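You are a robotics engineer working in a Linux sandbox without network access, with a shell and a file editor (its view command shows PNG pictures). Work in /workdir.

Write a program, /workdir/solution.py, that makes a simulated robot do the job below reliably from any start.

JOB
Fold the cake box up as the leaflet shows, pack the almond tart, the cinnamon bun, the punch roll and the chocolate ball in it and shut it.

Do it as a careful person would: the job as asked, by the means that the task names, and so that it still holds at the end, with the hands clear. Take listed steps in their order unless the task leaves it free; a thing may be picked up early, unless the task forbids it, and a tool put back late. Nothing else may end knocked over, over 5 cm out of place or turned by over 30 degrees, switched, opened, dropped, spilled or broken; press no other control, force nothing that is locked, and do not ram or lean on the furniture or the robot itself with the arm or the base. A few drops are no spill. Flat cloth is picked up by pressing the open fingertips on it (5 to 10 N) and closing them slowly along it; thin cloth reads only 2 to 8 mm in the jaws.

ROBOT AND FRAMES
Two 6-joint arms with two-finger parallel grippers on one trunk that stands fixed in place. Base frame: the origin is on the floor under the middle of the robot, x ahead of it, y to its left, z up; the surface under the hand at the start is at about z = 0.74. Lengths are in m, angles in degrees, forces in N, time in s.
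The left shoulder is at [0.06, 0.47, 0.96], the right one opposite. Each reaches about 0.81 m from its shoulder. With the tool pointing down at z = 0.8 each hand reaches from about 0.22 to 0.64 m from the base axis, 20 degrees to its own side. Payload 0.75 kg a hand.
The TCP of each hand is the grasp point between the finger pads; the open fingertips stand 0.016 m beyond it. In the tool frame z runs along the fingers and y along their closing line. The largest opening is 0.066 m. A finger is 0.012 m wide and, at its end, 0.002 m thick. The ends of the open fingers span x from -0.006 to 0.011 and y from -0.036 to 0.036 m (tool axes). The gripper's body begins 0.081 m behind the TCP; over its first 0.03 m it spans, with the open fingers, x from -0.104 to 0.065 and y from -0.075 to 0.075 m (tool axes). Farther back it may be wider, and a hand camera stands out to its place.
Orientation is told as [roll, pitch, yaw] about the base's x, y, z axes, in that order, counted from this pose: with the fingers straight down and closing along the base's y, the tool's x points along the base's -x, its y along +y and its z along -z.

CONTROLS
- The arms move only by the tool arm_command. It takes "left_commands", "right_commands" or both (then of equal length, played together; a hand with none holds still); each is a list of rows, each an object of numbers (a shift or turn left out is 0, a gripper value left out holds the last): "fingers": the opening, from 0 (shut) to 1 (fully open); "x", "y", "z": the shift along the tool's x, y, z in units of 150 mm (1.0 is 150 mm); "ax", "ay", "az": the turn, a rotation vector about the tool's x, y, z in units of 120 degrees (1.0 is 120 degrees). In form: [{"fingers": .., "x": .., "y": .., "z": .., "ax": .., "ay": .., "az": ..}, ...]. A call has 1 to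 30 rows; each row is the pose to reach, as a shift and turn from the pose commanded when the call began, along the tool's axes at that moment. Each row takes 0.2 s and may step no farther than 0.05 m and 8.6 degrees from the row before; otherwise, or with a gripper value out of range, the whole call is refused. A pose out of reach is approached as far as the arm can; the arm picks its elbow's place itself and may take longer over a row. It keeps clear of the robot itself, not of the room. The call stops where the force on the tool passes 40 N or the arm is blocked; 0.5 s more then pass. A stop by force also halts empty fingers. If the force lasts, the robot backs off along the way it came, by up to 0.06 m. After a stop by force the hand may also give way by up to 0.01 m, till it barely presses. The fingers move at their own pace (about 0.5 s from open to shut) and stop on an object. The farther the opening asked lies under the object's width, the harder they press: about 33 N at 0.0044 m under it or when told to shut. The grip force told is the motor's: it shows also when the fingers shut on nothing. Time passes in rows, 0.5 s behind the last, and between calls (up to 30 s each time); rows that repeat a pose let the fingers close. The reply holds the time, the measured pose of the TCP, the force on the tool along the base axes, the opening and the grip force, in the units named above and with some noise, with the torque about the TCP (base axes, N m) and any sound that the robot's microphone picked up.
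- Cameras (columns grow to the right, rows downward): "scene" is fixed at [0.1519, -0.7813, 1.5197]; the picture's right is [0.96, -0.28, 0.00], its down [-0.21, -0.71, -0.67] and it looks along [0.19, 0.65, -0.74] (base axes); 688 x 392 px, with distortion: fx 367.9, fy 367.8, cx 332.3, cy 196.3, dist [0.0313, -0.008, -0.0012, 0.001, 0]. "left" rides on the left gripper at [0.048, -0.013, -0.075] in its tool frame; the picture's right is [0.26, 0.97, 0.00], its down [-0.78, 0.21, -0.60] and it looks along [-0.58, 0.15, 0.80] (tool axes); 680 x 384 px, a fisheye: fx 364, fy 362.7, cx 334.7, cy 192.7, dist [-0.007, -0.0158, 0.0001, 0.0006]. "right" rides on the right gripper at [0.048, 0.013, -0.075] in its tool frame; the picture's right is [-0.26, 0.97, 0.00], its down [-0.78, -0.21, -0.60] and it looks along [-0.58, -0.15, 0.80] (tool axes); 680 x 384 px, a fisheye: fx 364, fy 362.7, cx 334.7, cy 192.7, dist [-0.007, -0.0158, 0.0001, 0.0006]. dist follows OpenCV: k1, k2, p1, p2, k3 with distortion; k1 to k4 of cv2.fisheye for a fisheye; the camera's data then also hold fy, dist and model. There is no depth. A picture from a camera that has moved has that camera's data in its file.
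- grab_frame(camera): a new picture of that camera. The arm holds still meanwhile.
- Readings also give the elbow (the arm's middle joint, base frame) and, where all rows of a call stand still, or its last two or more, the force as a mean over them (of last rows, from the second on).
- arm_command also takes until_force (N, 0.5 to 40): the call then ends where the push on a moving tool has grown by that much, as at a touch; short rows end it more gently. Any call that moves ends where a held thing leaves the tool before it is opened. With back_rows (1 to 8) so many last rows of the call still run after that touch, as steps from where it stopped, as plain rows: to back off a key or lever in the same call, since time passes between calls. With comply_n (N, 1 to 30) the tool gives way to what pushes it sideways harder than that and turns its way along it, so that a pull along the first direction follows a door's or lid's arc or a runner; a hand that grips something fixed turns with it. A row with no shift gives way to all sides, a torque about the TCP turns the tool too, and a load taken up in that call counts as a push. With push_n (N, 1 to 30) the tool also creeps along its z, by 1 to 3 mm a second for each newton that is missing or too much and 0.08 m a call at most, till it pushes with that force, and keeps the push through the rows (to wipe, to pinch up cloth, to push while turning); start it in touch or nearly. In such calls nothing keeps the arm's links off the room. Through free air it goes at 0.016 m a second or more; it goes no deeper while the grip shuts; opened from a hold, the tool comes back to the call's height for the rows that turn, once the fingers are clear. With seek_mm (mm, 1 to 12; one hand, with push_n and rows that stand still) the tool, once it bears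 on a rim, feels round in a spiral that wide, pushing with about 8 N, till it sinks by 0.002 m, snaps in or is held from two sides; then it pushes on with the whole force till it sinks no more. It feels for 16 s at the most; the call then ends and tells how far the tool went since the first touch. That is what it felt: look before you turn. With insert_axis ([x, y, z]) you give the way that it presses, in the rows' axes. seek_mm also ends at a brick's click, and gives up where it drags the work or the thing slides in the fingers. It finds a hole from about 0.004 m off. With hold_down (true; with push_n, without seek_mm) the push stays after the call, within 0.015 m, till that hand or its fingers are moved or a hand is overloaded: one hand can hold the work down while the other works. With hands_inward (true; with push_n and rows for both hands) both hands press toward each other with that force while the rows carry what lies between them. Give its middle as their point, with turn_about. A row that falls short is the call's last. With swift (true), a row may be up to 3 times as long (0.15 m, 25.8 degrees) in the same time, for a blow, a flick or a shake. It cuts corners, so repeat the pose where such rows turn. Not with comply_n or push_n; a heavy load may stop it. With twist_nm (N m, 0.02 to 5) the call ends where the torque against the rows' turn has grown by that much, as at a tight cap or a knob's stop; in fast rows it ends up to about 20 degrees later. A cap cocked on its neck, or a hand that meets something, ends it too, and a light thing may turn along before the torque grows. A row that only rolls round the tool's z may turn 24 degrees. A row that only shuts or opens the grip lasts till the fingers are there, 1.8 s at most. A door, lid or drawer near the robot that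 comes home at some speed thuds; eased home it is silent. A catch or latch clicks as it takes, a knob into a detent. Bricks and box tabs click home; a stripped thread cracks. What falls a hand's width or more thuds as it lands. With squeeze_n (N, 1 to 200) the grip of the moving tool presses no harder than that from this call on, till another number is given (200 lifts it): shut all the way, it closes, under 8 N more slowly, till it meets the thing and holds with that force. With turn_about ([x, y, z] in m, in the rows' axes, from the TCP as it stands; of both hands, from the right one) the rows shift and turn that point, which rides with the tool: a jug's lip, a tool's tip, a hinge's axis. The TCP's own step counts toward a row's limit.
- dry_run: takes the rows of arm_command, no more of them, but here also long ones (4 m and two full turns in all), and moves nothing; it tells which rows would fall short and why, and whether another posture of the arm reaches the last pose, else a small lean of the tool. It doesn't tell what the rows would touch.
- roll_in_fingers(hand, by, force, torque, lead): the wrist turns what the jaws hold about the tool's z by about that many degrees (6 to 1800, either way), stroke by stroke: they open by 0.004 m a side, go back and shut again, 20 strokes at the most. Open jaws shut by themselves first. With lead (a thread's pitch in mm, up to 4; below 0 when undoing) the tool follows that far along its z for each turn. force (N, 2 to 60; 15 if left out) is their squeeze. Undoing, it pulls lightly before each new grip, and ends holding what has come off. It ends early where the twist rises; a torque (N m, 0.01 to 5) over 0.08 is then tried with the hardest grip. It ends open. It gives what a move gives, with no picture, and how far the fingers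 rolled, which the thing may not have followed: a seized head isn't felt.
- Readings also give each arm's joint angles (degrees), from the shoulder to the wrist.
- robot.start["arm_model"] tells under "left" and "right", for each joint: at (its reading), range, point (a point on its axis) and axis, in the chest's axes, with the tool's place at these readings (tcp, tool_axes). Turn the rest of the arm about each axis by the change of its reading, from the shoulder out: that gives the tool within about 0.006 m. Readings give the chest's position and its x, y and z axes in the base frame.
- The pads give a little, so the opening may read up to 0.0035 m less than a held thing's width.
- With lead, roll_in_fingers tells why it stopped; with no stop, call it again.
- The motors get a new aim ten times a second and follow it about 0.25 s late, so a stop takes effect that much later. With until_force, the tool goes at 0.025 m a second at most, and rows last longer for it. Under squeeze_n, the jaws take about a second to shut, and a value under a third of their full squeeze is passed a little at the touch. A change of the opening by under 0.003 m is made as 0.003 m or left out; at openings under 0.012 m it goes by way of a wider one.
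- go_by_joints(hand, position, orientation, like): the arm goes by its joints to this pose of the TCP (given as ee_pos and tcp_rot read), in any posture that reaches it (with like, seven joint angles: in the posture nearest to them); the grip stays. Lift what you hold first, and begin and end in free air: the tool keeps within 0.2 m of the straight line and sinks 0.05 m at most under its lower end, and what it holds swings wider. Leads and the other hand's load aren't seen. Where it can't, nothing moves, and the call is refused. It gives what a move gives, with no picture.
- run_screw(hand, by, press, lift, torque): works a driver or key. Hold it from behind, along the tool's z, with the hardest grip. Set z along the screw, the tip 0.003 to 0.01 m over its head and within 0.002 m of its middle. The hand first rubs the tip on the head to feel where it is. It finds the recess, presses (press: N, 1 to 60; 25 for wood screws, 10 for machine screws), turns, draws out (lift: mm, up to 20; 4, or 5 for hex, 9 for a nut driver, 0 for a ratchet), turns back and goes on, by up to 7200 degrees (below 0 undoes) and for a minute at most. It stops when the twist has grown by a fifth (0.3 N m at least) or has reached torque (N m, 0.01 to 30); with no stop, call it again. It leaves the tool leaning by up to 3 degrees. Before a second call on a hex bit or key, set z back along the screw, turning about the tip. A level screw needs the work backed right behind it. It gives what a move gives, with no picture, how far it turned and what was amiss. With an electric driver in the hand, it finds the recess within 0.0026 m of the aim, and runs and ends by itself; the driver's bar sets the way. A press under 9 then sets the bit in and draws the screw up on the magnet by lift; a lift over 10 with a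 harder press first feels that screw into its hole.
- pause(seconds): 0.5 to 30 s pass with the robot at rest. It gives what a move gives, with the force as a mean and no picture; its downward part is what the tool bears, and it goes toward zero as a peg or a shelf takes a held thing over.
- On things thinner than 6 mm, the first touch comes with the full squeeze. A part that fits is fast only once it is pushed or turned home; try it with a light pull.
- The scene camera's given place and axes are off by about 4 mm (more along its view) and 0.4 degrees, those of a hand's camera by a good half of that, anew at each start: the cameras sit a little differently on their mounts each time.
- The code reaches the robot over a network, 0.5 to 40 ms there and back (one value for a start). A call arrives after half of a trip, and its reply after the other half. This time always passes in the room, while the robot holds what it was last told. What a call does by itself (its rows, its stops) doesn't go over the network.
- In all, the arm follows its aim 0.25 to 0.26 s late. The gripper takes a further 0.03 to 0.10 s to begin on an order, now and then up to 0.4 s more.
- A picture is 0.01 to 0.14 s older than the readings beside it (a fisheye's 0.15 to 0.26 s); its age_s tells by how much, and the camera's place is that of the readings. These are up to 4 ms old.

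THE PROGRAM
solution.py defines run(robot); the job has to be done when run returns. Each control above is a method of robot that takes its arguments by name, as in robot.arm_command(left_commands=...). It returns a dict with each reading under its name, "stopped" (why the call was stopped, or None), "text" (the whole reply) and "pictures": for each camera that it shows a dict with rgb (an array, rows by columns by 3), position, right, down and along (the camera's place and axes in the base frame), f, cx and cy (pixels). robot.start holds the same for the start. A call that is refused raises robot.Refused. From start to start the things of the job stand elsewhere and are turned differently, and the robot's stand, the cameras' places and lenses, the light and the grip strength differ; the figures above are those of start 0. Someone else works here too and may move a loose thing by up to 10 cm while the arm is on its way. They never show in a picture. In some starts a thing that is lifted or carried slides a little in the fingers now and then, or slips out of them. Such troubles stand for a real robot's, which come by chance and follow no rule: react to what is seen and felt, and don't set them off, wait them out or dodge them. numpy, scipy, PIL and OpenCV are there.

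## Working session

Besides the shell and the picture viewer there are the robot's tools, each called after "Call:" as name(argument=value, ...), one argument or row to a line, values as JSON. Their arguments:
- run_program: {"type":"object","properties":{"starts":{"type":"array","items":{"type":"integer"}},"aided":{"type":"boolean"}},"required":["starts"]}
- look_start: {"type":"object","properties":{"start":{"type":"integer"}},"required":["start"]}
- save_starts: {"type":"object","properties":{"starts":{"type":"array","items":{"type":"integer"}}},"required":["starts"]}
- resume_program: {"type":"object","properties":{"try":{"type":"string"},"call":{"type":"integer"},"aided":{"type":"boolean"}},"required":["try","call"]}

Start 0 reads:
time: 0.0
left_ee_pos: [0.4299, 0.3061, 0.9971]
left_tcp_rot: [0.6, 1.2, -0.1]
left_contact_force: [-0.4, 0.0, 0.0]
left_moment: [-0.02, -0.03, 0.01]
left_opening: 0.066
left_gripper_force: 0.1
left_joint angles: [23.9, 10.5, 0.0, 88.6, 0.0, 82.3, 23.8]
left_elbow: [0.1631, 0.424, 1.2441]
right_ee_pos: [0.3448, -0.0666, 0.9647]
right_tcp_rot: [-1.1, 0.8, 0.3]
right_contact_force: [0.5, 0.2, -0.3]
right_moment: [0.01, -0.01, 0.02]
right_opening: 0.066
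right_gripper_force: 0.1
right_joint angles: [54.8, 29.6, 0.0, 65.6, 0.0, 86.2, 54.5]
right_elbow: [0.175, -0.3069, 1.191]
chest position: [-0.0002, 0.0001, 0.9601]
chest axes: [[1.0, 0.0, 0.0], [0.0, 1.0, 0.0], [0.0, 0.0, 1.0]]
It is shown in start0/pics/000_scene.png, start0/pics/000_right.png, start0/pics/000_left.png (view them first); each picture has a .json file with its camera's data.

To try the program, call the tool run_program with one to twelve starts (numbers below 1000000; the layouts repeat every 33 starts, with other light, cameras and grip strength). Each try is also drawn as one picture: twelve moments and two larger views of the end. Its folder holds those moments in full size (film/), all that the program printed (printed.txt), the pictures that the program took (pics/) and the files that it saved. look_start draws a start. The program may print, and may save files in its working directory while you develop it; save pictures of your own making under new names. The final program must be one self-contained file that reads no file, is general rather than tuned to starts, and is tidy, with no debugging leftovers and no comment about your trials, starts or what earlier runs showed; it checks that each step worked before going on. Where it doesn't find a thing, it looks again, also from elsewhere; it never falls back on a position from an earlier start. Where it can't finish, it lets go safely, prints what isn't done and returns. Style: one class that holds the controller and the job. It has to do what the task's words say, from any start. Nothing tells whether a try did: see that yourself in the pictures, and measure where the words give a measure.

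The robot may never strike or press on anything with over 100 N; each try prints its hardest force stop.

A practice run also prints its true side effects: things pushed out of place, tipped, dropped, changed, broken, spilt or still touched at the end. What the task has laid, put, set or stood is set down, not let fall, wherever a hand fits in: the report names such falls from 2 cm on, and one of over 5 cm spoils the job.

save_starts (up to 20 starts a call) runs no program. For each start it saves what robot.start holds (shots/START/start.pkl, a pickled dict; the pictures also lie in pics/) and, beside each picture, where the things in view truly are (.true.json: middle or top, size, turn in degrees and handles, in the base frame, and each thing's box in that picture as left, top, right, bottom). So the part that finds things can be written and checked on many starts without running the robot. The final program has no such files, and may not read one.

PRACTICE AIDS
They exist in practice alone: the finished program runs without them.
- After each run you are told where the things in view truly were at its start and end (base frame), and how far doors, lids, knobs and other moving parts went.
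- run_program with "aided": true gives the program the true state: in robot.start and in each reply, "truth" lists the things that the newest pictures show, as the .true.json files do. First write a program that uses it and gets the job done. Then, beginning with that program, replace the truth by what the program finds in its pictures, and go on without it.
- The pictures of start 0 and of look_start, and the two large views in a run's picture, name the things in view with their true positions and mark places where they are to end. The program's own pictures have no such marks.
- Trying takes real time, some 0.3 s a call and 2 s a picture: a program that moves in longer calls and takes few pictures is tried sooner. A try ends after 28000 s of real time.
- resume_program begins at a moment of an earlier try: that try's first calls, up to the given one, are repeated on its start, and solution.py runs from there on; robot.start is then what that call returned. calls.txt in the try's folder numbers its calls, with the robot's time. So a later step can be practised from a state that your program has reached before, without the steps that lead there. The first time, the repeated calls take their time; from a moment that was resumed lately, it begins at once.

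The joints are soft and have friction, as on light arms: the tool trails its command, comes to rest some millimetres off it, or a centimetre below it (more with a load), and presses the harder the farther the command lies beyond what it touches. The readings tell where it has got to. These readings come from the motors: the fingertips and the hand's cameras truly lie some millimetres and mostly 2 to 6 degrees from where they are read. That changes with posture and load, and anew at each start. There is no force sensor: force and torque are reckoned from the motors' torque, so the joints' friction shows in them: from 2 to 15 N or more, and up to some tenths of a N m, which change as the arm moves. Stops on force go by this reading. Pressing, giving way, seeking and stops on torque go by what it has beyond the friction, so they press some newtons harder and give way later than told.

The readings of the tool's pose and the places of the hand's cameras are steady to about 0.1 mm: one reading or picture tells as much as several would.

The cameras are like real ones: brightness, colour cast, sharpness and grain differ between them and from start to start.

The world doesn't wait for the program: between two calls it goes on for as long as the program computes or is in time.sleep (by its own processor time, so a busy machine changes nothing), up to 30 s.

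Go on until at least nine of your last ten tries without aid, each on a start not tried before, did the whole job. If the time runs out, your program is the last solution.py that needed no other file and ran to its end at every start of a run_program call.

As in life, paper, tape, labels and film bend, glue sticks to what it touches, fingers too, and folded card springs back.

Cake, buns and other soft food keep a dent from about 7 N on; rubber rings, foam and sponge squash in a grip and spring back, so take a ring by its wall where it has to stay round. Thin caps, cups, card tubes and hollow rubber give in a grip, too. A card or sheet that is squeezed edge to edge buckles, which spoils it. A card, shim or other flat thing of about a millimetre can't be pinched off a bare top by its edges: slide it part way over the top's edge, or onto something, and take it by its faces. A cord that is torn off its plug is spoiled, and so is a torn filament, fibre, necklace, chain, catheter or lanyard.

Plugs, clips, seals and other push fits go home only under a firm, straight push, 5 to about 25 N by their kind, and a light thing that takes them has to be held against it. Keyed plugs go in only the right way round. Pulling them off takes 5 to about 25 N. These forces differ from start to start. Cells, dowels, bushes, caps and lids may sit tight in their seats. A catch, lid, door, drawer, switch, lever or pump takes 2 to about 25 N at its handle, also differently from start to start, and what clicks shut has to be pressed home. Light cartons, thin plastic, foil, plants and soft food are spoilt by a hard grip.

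```bash
cd /workdir; ls -laR . | head -50; cat start0/pics/*.json; nproc; free -g
```

```text
.:
total 16
drwxr-xr-x  4 agent agent 4096 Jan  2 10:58 .
drwxr-xr-x 22 root  root  4096 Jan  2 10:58 ..
drwxr-xr-x  2 agent agent 4096 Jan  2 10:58 pics
drwxr-xr-x  3 agent agent 4096 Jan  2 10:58 start0

./pics:
total 8
drwxr-xr-x 2 agent agent 4096 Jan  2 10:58 .
drwxr-xr-x 4 agent agent 4096 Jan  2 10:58 ..

./start0:
total 12
drwxr-xr-x 3 agent agent 4096 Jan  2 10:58 .
drwxr-xr-x 4 agent agent 4096 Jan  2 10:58 ..
drwxr-xr-x 2 agent agent 4096 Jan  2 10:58 pics

./start0/pics:
total 1116
drwxr-xr-x 2 agent agent   4096 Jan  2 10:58 .
drwxr-xr-x 3 agent agent   4096 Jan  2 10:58 ..
-rw-r--r-- 1 agent agent    274 Jan  1  1970 000_left.json
-rw-r--r-- 1 agent agent 351306 Jan  1  1970 000_left.png
-rw-r--r-- 1 agent agent    274 Jan  1  1970 000_right.json
-rw-r--r-- 1 agent agent 360435 Jan  1  1970 000_right.png
-rw-r--r-- 1 agent agent    275 Jan  1  1970 000_scene.json
-rw-r--r-- 1 agent agent 406979 Jan  1  1970 000_scene.png
{"position": [0.3835, 0.2916, 1.0737], "right": [-0.2545, 0.9669, 0.0159], "down": [0.7886, 0.1979, 0.5822], "along": [0.5598, 0.1606, -0.8129], "f": 364.0, "cx": 334.7, "cy": 192.7, "fy": 362.7, "dist": [-0.007, -0.0158, 0.0001, 0.0006], "model": "fisheye", "age_s": 0.236}{"position": [0.2977, -0.0524, 1.0388], "right": [0.2511, 0.9677, -0.0214], "down": [0.7845, -0.1906, 0.5901], "along": [0.567, -0.165, -0.807], "f": 364.0, "cx": 334.7, "cy": 192.7, "fy": 362.7, "dist": [-0.007, -0.0158, 0.0001, 0.0006], "model": "fisheye", "age_s": 0.259}{"position": [0.1519, -0.7813, 1.5197], "right": [0.9604, -0.2786, 0.0], "down": [-0.2055, -0.7087, -0.6749], "along": [0.188, 0.6482, -0.7379], "f": 367.9, "cx": 332.3, "cy": 196.3, "fy": 367.8, "dist": [0.0313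, -0.008, -0.0012, 0.001, 0], "model": "radial", "age_s": 0.126}2
               total        used        free      shared  buff/cache   available
Mem:               3           0           3           0           0           3
Swap:              0           0           0
```

View /workdir/start0/pics/000_scene.png

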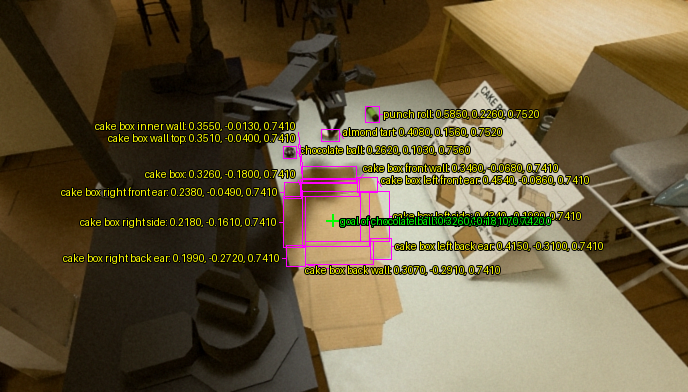

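View /workdir/start0/pics/000_right.png

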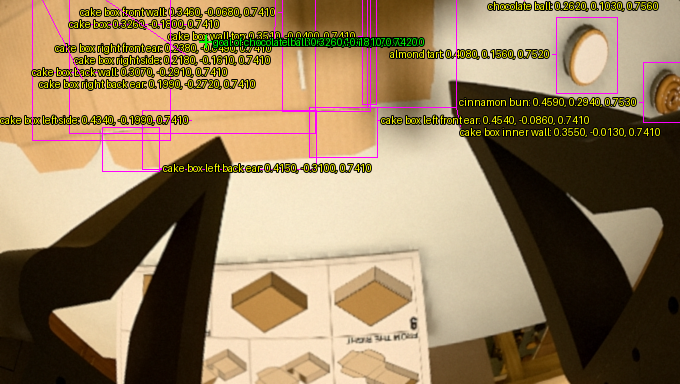

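View /workdir/start0/pics/000_left.png

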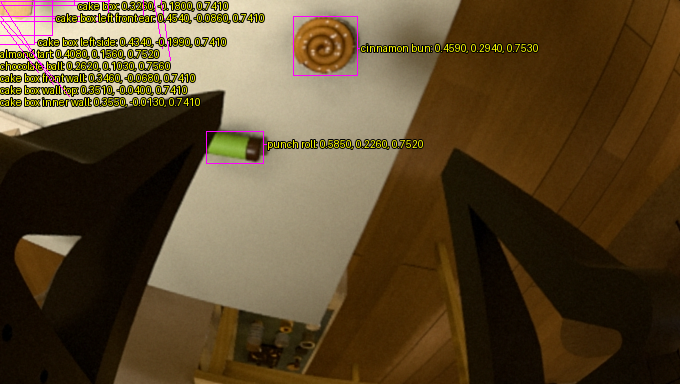

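Call:
save_starts(
  starts=[0,1,2,3,4,5,6,7,8,9,10,11,12,13,14,15,16,17,18,19],
)

```text
shots/0: start.pkl, pics/000_scene.true.json, pics/000_right.true.json, pics/000_left.true.json
shots/1: start.pkl, pics/000_scene.true.json, pics/000_right.true.json, pics/000_left.true.json
shots/2: start.pkl, pics/000_scene.true.json, pics/000_right.true.json, pics/000_left.true.json
shots/3: start.pkl, pics/000_scene.true.json, pics/000_right.true.json, pics/000_left.true.json
shots/4: start.pkl, pics/000_scene.true.json, pics/000_right.true.json, pics/000_left.true.json
shots/5: start.pkl, pics/000_scene.true.json, pics/000_right.true.json, pics/000_left.true.json
shots/6: start.pkl, pics/000_scene.true.json, pics/000_right.true.json, pics/000_left.true.json
shots/7: start.pkl, pics/000_scene.true.json, pics/000_right.true.json, pics/000_left.true.json
shots/8: start.pkl, pics/000_scene.true.json, pics/000_right.true.json, pics/000_left.true.json
shots/9: start.pkl, pics/000_scene.true.json, pics/000_right.true.json, pics/000_left.true.json
shots/10: start.pkl, pics/000_scene.true.json, pics/000_right.true.json, pics/000_left.true.json
shots/11: start.pkl, pics/000_scene.true.json, pics/000_right.true.json, pics/000_left.true.json
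shots/12: start.pkl, pics/000_scene.true.json, pics/000_right.true.json, pics/000_left.true.json
shots/13: start.pkl, pics/000_scene.true.json, pics/000_right.true.json, pics/000_left.true.json
shots/14: start.pkl, pics/000_scene.true.json, pics/000_right.true.json, pics/000_left.true.json
shots/15: start.pkl, pics/000_scene.true.json, pics/000_right.true.json, pics/000_left.true.json
shots/16: start.pkl, pics/000_scene.true.json, pics/000_right.true.json, pics/000_left.true.json
shots/17: start.pkl, pics/000_scene.true.json, pics/000_right.true.json, pics/000_left.true.json
shots/18: start.pkl, pics/000_scene.true.json, pics/000_right.true.json, pics/000_left.true.json
shots/19: start.pkl, pics/000_scene.true.json, pics/000_right.true.json, pics/000_left.true.json
```

```bash
cd /workdir; ls -R shots | head -40; cat shots/0/pics/*scene*.true.json; python3 -V; python3 -c "import cv2, scipy, numpy; print(cv2.__version__, scipy.__version__, numpy.__version__)"; pip list 2>/dev/null
```

```text
shots:
0
1
10
11
12
13
14
15
16
17
18
19
2
3
4
5
6
7
8
9

shots/0:
pics
start.pkl

shots/0/pics:
000_left.json
000_left.png
000_left.true.json
000_right.json
000_right.png
000_right.true.json
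000_scene.json
000_scene.png
000_scene.true.json

shots/1:
pics
start.pkl
{"time_s": 0.0, "things": [{"name": "cake box", "centre": [0.326, -0.18, 0.741], "size": [0.167, 0.174, 0.002], "yaw": 170.0, "tilt": 0, "foot_top_z": [0.74, 0.742], "box": [302, 191, 369, 246]}, {"name": "almond tart", "centre": [0.408, 0.156, 0.752], "size": [0.059, 0.044, 0.024], "yaw": -26.0, "tilt": 0, "foot_top_z": [0.74, 0.764], "box": [321, 129, 339, 141]}, {"name": "cake box inside", "top": [0.326, -0.181, 0.742], "size": [0.141, 0.141], "yaw": 170.0}, {"name": "cinnamon bun", "centre": [0.459, 0.294, 0.753], "size": [0.054, 0.053, 0.026], "yaw": -19.0, "tilt": 0, "foot_top_z": [0.74, 0.765]}, {"name": "punch roll", "centre": [0.585, 0.226, 0.752], "size": [0.068, 0.025, 0.025], "yaw": 94.0, "tilt": 0, "foot_top_z": [0.74, 0.765], "box": [365, 106, 379, 122]}, {"name": "chocolate ball", "centre": [0.262, 0.103, 0.756], "size": [0.039, 0.038, 0.032], "yaw": -24.0, "tilt": 0, "foot_top_z": [0.74, 0.772], "box": [283, 146, 296, 158]}, {"name": "cake box front wall", "centre": [0.346, -0.068, 0.741], "moves": "turns", "axis": [0.99, -0.17, 0.0], "pivot": [0.341, -0.094, 0.741], "now": -0.0, "shut_open": [90.0, 0.0], "box": [300, 179, 359, 196]}, {"name": "cake box wall top", "centre": [0.351, -0.04, 0.741], "moves": "turns", "axis": [0.99, -0.17, 0.0], "pivot": [0.35, -0.043, 0.741], "now": -0.0, "shut_open": [90.0, 0.0], "box": [302, 178, 356, 183]}, {"name": "cake box inner wall", "centre": [0.355, -0.013, 0.741], "handles": [[0.359, 0.005, 0.741]], "moves": "turns", "axis": [0.99, -0.17, 0.0], "pivot": [0.351, -0.038, 0.741], "now": -0.0, "shut_open": [90.0, 0.0], "box": [302, 166, 356, 182]}, {"name": "cake box right front ear", "centre": [0.238, -0.049, 0.741], "handles": [[0.246, -0.027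, 0.741]], "moves": "turns", "axis": [0.99, -0.17, 0.0], "pivot": [0.233, -0.078, 0.741], "now": -0.0, "shut_open": [90.0, 0.0], "box": [284, 182, 301, 198]}, {"name": "cake box left front ear", "centre": [0.454, -0.086, 0.741], "handles": [[0.447, -0.062, 0.741]], "moves": "turns", "axis": [0.99, -0.17, 0.0], "pivot": [0.449, -0.115, 0.741], "now": -0.0, "shut_open": [90.0, 0.0], "box": [357, 177, 377, 192]}, {"name": "cake box right side", "centre": [0.218, -0.161, 0.741], "moves": "turns", "axis": [0.17, 0.99, 0.0], "pivot": [0.244, -0.166, 0.741], "now": -0.0, "shut_open": [90.0, 0.0], "box": [283, 196, 305, 247]}, {"name": "cake box left side", "centre": [0.434, -0.199, 0.741], "moves": "turns", "axis": [-0.17, -0.99, 0.0], "pivot": [0.409, -0.194, 0.741], "now": -0.0, "shut_open": [90.0, 0.0], "box": [360, 191, 389, 241]}, {"name": "cake box back wall", "centre": [0.307, -0.291, 0.741], "moves": "turns", "axis": [-0.99, 0.17, 0.0], "pivot": [0.311, -0.266, 0.741], "now": -0.0, "shut_open": [90.0, 0.0], "box": [305, 241, 373, 264]}, {"name": "cake box right back ear", "centre": [0.199, -0.272, 0.741], "handles": [[0.2, -0.294, 0.741]], "moves": "turns", "axis": [-0.99, 0.17, 0.0], "pivot": [0.203, -0.245, 0.741], "now": 0.0, "shut_open": [90.0, 0.0], "box": [286, 245, 305, 266]}, {"name": "cake box left back ear", "centre": [0.415, -0.31, 0.741], "handles": [[0.401, -0.329, 0.741]], "moves": "turns", "axis": [-0.99, 0.17, 0.0], "pivot": [0.42, -0.282, 0.741], "now": 0.0, "shut_open": [90.0, 0.0], "box": [370, 238, 391, 259]}]}Python 3.13.15
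4.12.0 1.16.1 2.3.5
```

```bash
cd /workdir; cat > show.py <<'E'
import pickle,cv2,numpy as np,sys
s=pickle.load(open('shots/0/start.pkl','rb'))
for k,v in s.items():
    if k=='pictures':
        for c,p in v.items(): print(c,{a:b for a,b in p.items() if a!='rgb'})
    else: print(k,':',v)
E
python3 show.py; mkdir -p v; python3 -c "
import cv2,pickle,numpy as np
s=pickle.load(open('shots/0/start.pkl','rb'))
im=s['pictures']['scene']['rgb'][:,:,::-1]
cv2.imwrite('v/a.png',cv2.resize(im[60:380,230:600],None,fx=3.5,fy=3.5,interpolation=cv2.INTER_CUBIC))
ims=[pickle.load(open(f'shots/{i}/start.pkl','rb'))['pictures']['scene']['rgb'][:,:,::-1] for i in range(20)]
cv2.imwrite('v/b.png',np.vstack([np.hstack(ims[i*3:i*3+3]) for i in range(3)]))
cv2.imwrite('v/c.png',np.vstack([np.hstack(ims[9+i*3:9+i*3+3]) for i in range(3)]))
"
```

```text
stopped : None
text : time: 0.0
left_ee_pos: [0.4299, 0.3061, 0.9971]
left_tcp_rot: [0.6, 1.2, -0.1]
left_contact_force: [-0.4, 0.0, 0.0]
left_moment: [-0.02, -0.03, 0.01]
left_opening: 0.066
left_gripper_force: 0.1
left_joint angles: [23.9, 10.5, 0.0, 88.6, 0.0, 82.3, 23.8]
left_elbow: [0.1631, 0.424, 1.2441]
right_ee_pos: [0.3448, -0.0666, 0.9647]
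right_tcp_rot: [-1.1, 0.8, 0.3]
right_contact_force: [0.5, 0.2, -0.3]
right_moment: [0.01, -0.01, 0.02]
right_opening: 0.066
right_gripper_force: 0.1
right_joint angles: [54.8, 29.6, 0.0, 65.6, 0.0, 86.2, 54.5]
right_elbow: [0.175, -0.3069, 1.191]
chest position: [-0.0002, 0.0001, 0.9601]
chest axes: [[1.0, 0.0, 0.0], [0.0, 1.0, 0.0], [0.0, 0.0, 1.0]]
time : 0.0
left_ee_pos : [0.4299, 0.3061, 0.9971]
left_tcp_rot : [0.6, 1.2, -0.1]
left_contact_force : [-0.4, 0.0, 0.0]
left_moment : [-0.02, -0.03, 0.01]
left_opening : 0.066
left_gripper_force : 0.1
left_joint angles : [23.9, 10.5, 0.0, 88.6, 0.0, 82.3, 23.8]
left_elbow : [0.1631, 0.424, 1.2441]
right_ee_pos : [0.3448, -0.0666, 0.9647]
right_tcp_rot : [-1.1, 0.8, 0.3]
right_contact_force : [0.5, 0.2, -0.3]
right_moment : [0.01, -0.01, 0.02]
right_opening : 0.066
right_gripper_force : 0.1
right_joint angles : [54.8, 29.6, 0.0, 65.6, 0.0, 86.2, 54.5]
right_elbow : [0.175, -0.3069, 1.191]
chest position : [-0.0002, 0.0001, 0.9601]
chest axes : [[1.0, 0.0, 0.0], [0.0, 1.0, 0.0], [0.0, 0.0, 1.0]]
scene {'position': array([ 0.1519, -0.7813,  1.5197]), 'right': array([ 0.9604, -0.2786,  0.    ]), 'down': array([-0.2055, -0.7087, -0.6749]), 'along': array([ 0.188 ,  0.6482, -0.7379]), 'f': 367.9, 'cx': 332.3, 'cy': 196.3, 'fy': 367.8, 'dist': array([ 0.0313, -0.008 , -0.0012,  0.001 ,  0.    ]), 'model': 'radial', 'age_s': 0.126}
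right {'position': array([ 0.2977, -0.0524,  1.0388]), 'right': array([ 0.2511,  0.9677, -0.0214]), 'down': array([ 0.7845, -0.1906,  0.5901]), 'along': array([ 0.567, -0.165, -0.807]), 'f': 364.0, 'cx': 334.7, 'cy': 192.7, 'fy': 362.7, 'dist': array([-0.007 , -0.0158,  0.0001,  0.0006]), 'model': 'fisheye', 'age_s': 0.259}
left {'position': array([0.3835, 0.2916, 1.0737]), 'right': array([-0.2545,  0.9669,  0.0159]), 'down': array([0.7886, 0.1979, 0.5822]), 'along': array([ 0.5598,  0.1606, -0.8129]), 'f': 364.0, 'cx': 334.7, 'cy': 192.7, 'fy': 362.7, 'dist': array([-0.007 , -0.0158,  0.0001,  0.0006]), 'model': 'fisheye', 'age_s': 0.236}
arm_model : {'left': {'at': [23.9, 10.49, 0.0, 88.6, 0.0, 82.3, 23.76], 'range': [[-175.0, 175.0], [-104.0, 70.0], [0.0, 0.0], [2.0, 178.0], [-175.0, 175.0], [-105.0, 126.0], [-175.0, 175.0]], 'point': [[0.06, 0.47, -0.048], [0.06, 0.47, 0.0], [0.06, 0.47, 0.0], [0.1635, 0.4241, 0.2841], [0.344, 0.3441, 0.2525], [0.4343, 0.3041, 0.2367], [0.432, 0.3052, 0.132]], 'axis': [[0.0, 0.0, -1.0], [0.4051, 0.9143, 0.0], [0.0, 0.0, 0.0], [0.4051, 0.9143, 0.0], [-0.9028, 0.4, 0.158], [0.4051, 0.9143, 0.0], [0.0222, -0.0098, 0.9997]], 'slides': [False, False, False, False, False, False, False], 'tcp': [0.43, 0.3061, 0.0371], 'tool_axes': [[-0.9998, 0.0015, 0.0214], [0.0017, 1.0, 0.0097], [-0.0214, 0.0098, -0.9997]]}, 'right': {'at': [54.78, 29.58, 0.0, 65.6, 0.01, 86.22, 54.47], 'range': [[-175.0, 175.0], [-104.0, 70.0], [0.0, 0.0], [2.0, 178.0], [-175.0, 175.0], [-105.0, 126.0], [-175.0, 175.0]], 'point': [[0.06, -0.47, -0.0481], [0.06, -0.47, 0.0], [0.06, -0.47, 0.0], [0.1753, -0.3067, 0.2315], [0.2901, -0.144, 0.2134], [0.3476, -0.0626, 0.2044], [0.3461, -0.0647, 0.0997]], 'axis': [[0.0, 0.0, 1.0], [-0.817, 0.5767, 0.0], [0.0, 0.0, 0.0], [-0.817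, 0.5767, 0.0], [0.5743, 0.8136, -0.0904], [-0.817, 0.5767, 0.0002], [-0.0143, -0.0199, -0.9997]], 'slides': [False, False, False, False, False, False, False], 'tcp': [0.3448, -0.0666, 0.0047], 'tool_axes': [[-0.9999, -0.0045, 0.0136], [-0.0048, 0.9998, -0.0198], [-0.0135, -0.0199, -0.9997]]}}
```

View /workdir/v/a.png

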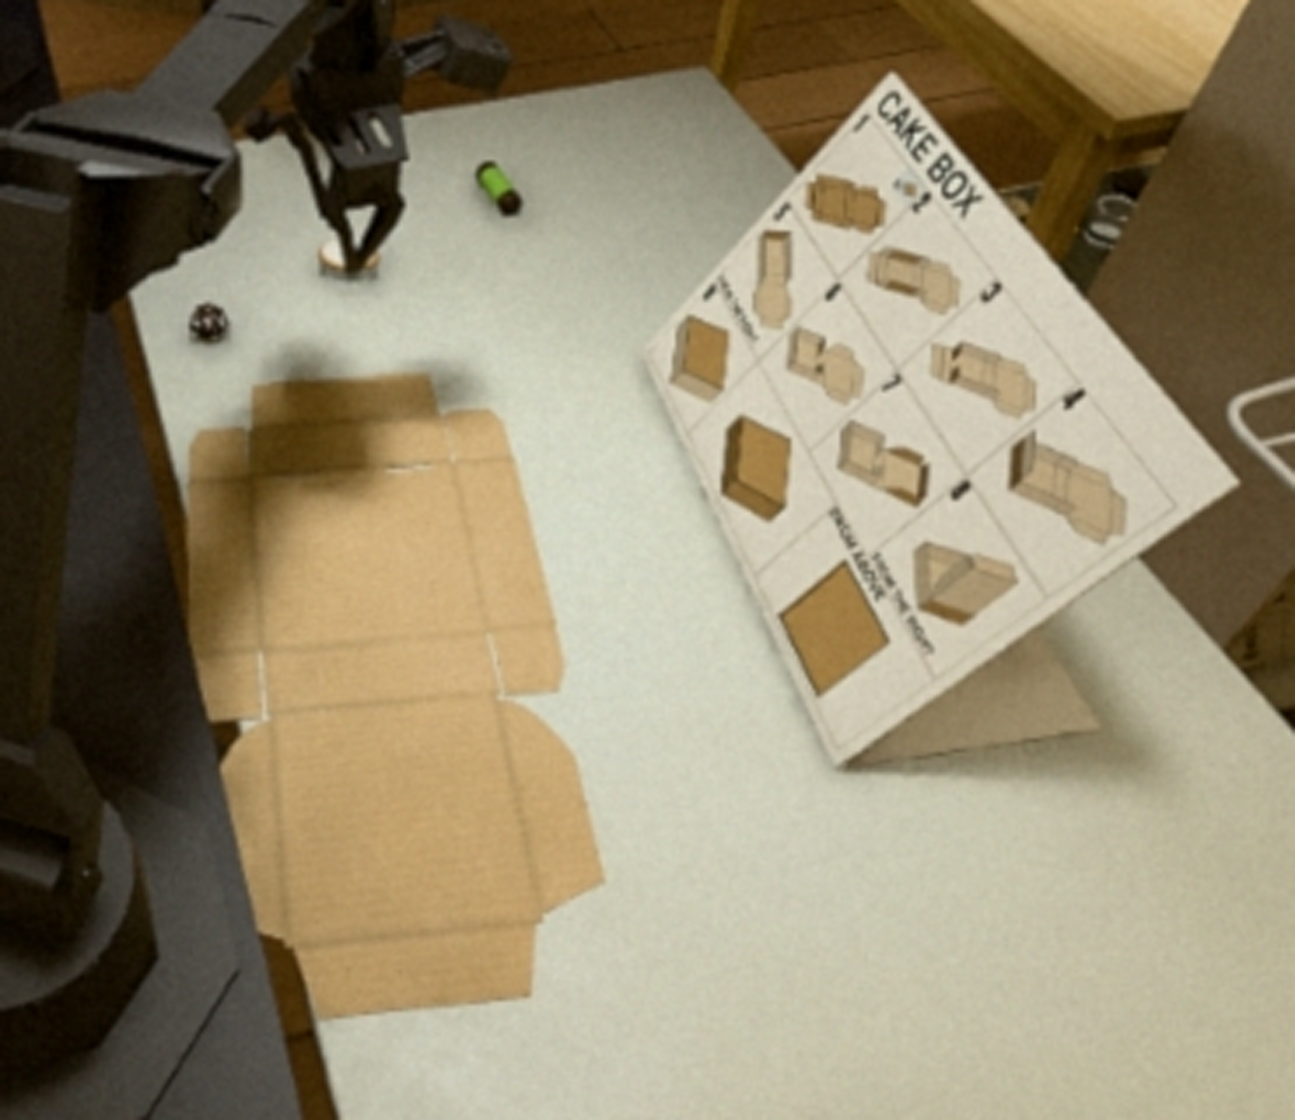

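View /workdir/v/b.png

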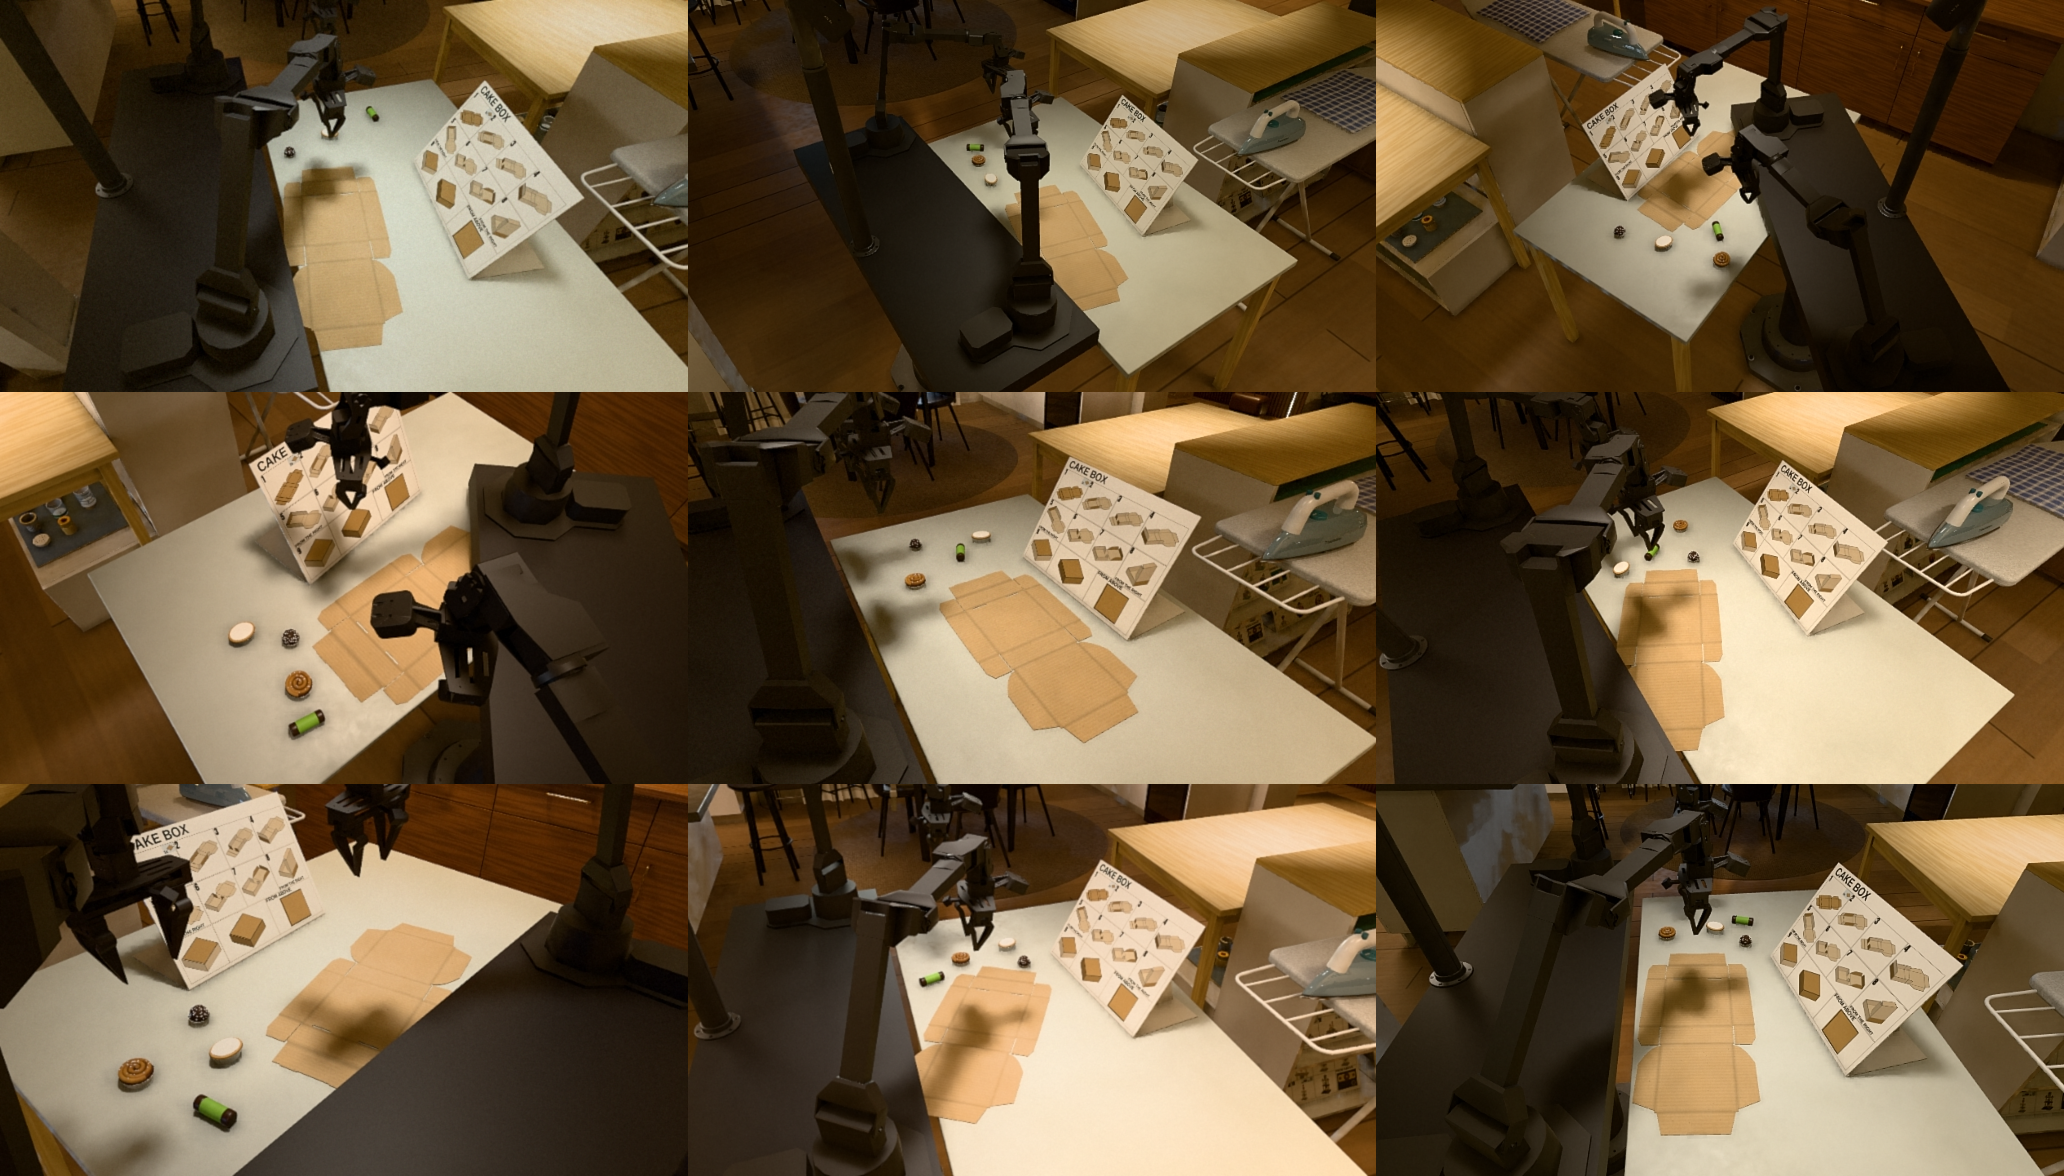

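View /workdir/v/c.png

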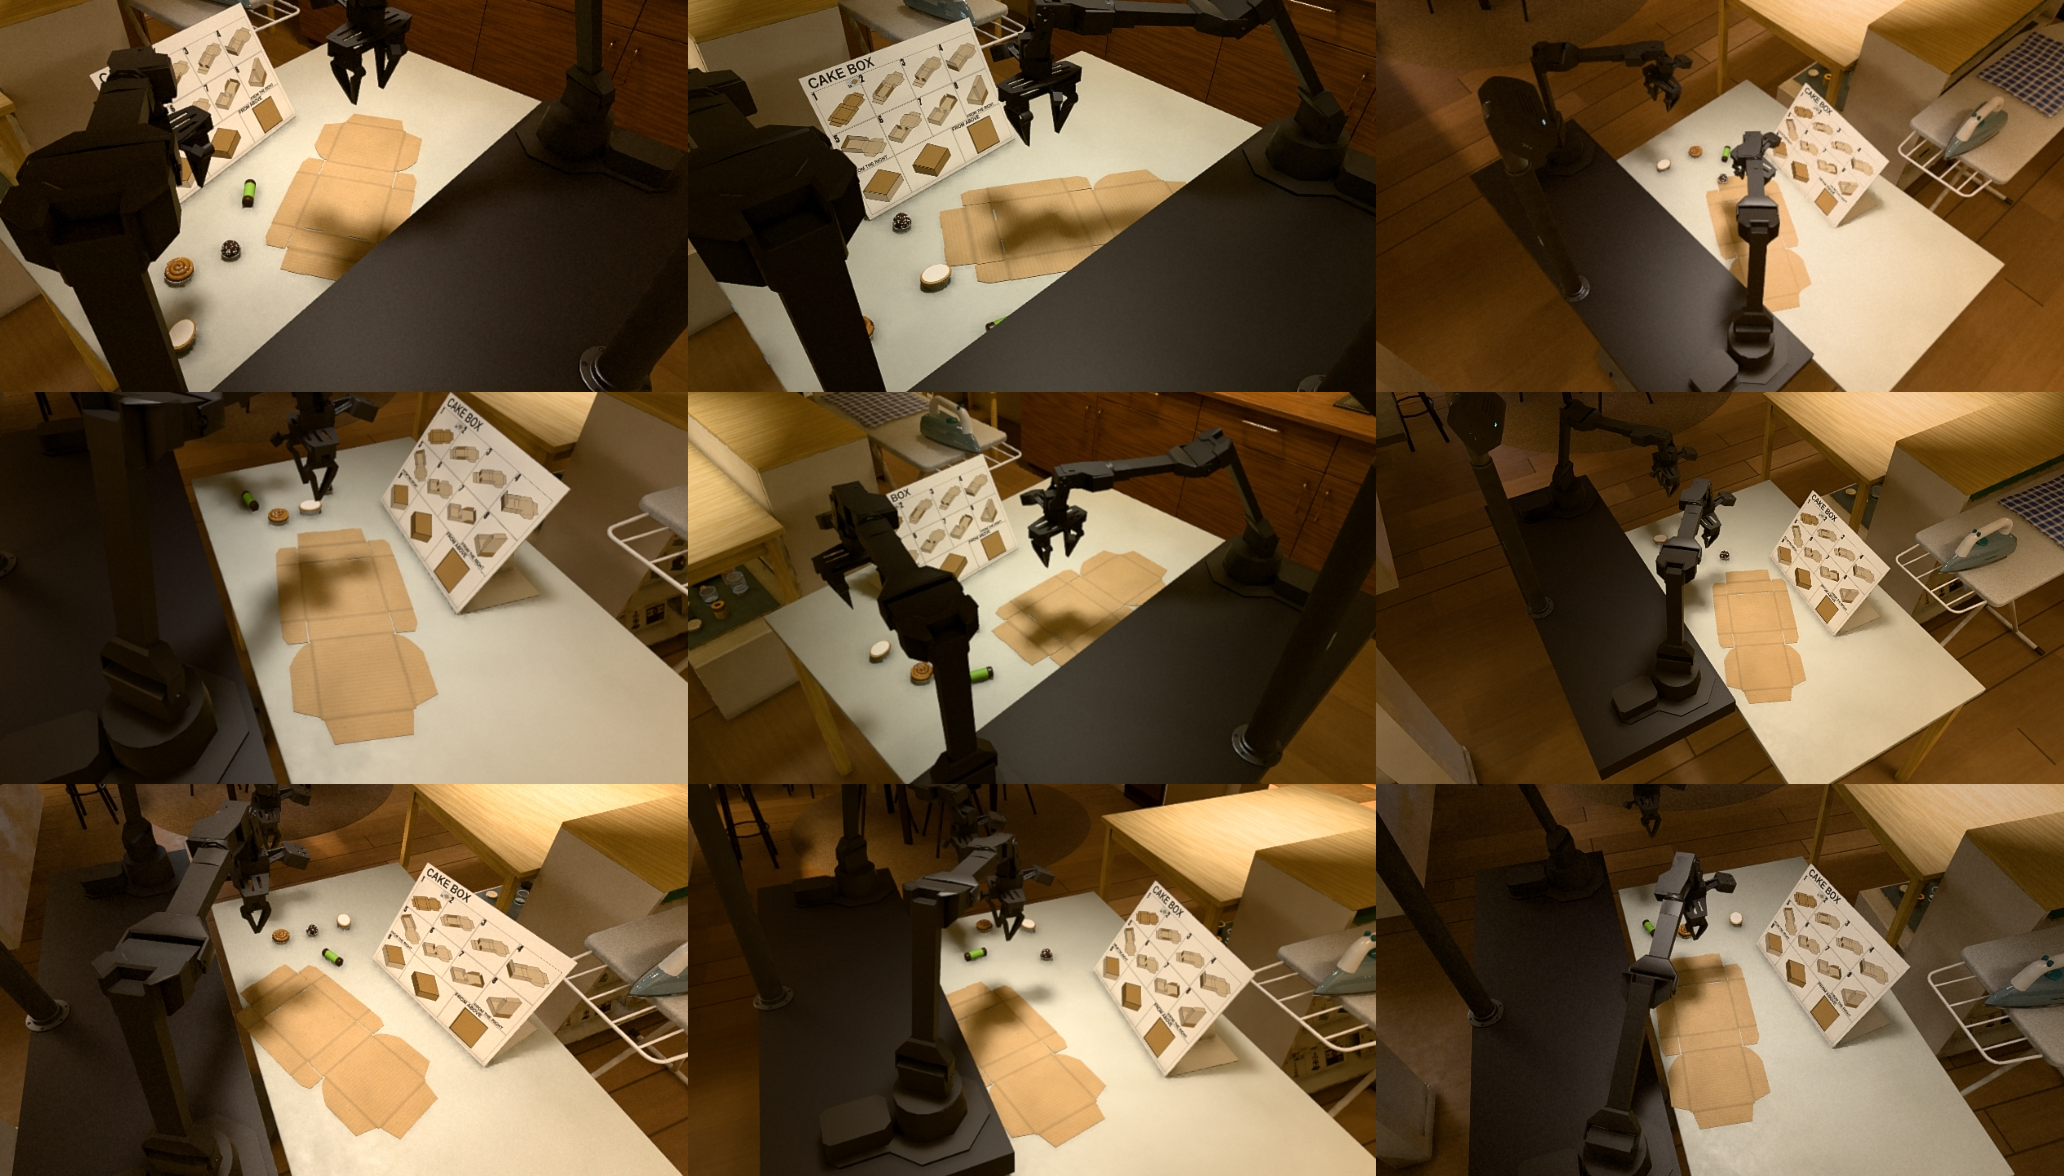

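Call:
save_starts(
  starts=[20,21,22,23,24,25,26,27,28,29,30,31,32],
)

```text
shots/20: start.pkl, pics/000_scene.true.json, pics/000_right.true.json, pics/000_left.true.json
shots/21: start.pkl, pics/000_scene.true.json, pics/000_right.true.json, pics/000_left.true.json
shots/22: start.pkl, pics/000_scene.true.json, pics/000_right.true.json, pics/000_left.true.json
shots/23: start.pkl, pics/000_scene.true.json, pics/000_right.true.json, pics/000_left.true.json
shots/24: start.pkl, pics/000_scene.true.json, pics/000_right.true.json, pics/000_left.true.json
shots/25: start.pkl, pics/000_scene.true.json, pics/000_right.true.json, pics/000_left.true.json
shots/26: start.pkl, pics/000_scene.true.json, pics/000_right.true.json, pics/000_left.true.json
shots/27: start.pkl, pics/000_scene.true.json, pics/000_right.true.json, pics/000_left.true.json
shots/28: start.pkl, pics/000_scene.true.json, pics/000_right.true.json, pics/000_left.true.json
shots/29: start.pkl, pics/000_scene.true.json, pics/000_right.true.json, pics/000_left.true.json
shots/30: start.pkl, pics/000_scene.true.json, pics/000_right.true.json, pics/000_left.true.json
shots/31: start.pkl, pics/000_scene.true.json, pics/000_right.true.json, pics/000_left.true.json
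shots/32: start.pkl, pics/000_scene.true.json, pics/000_right.true.json, pics/000_left.true.json
```

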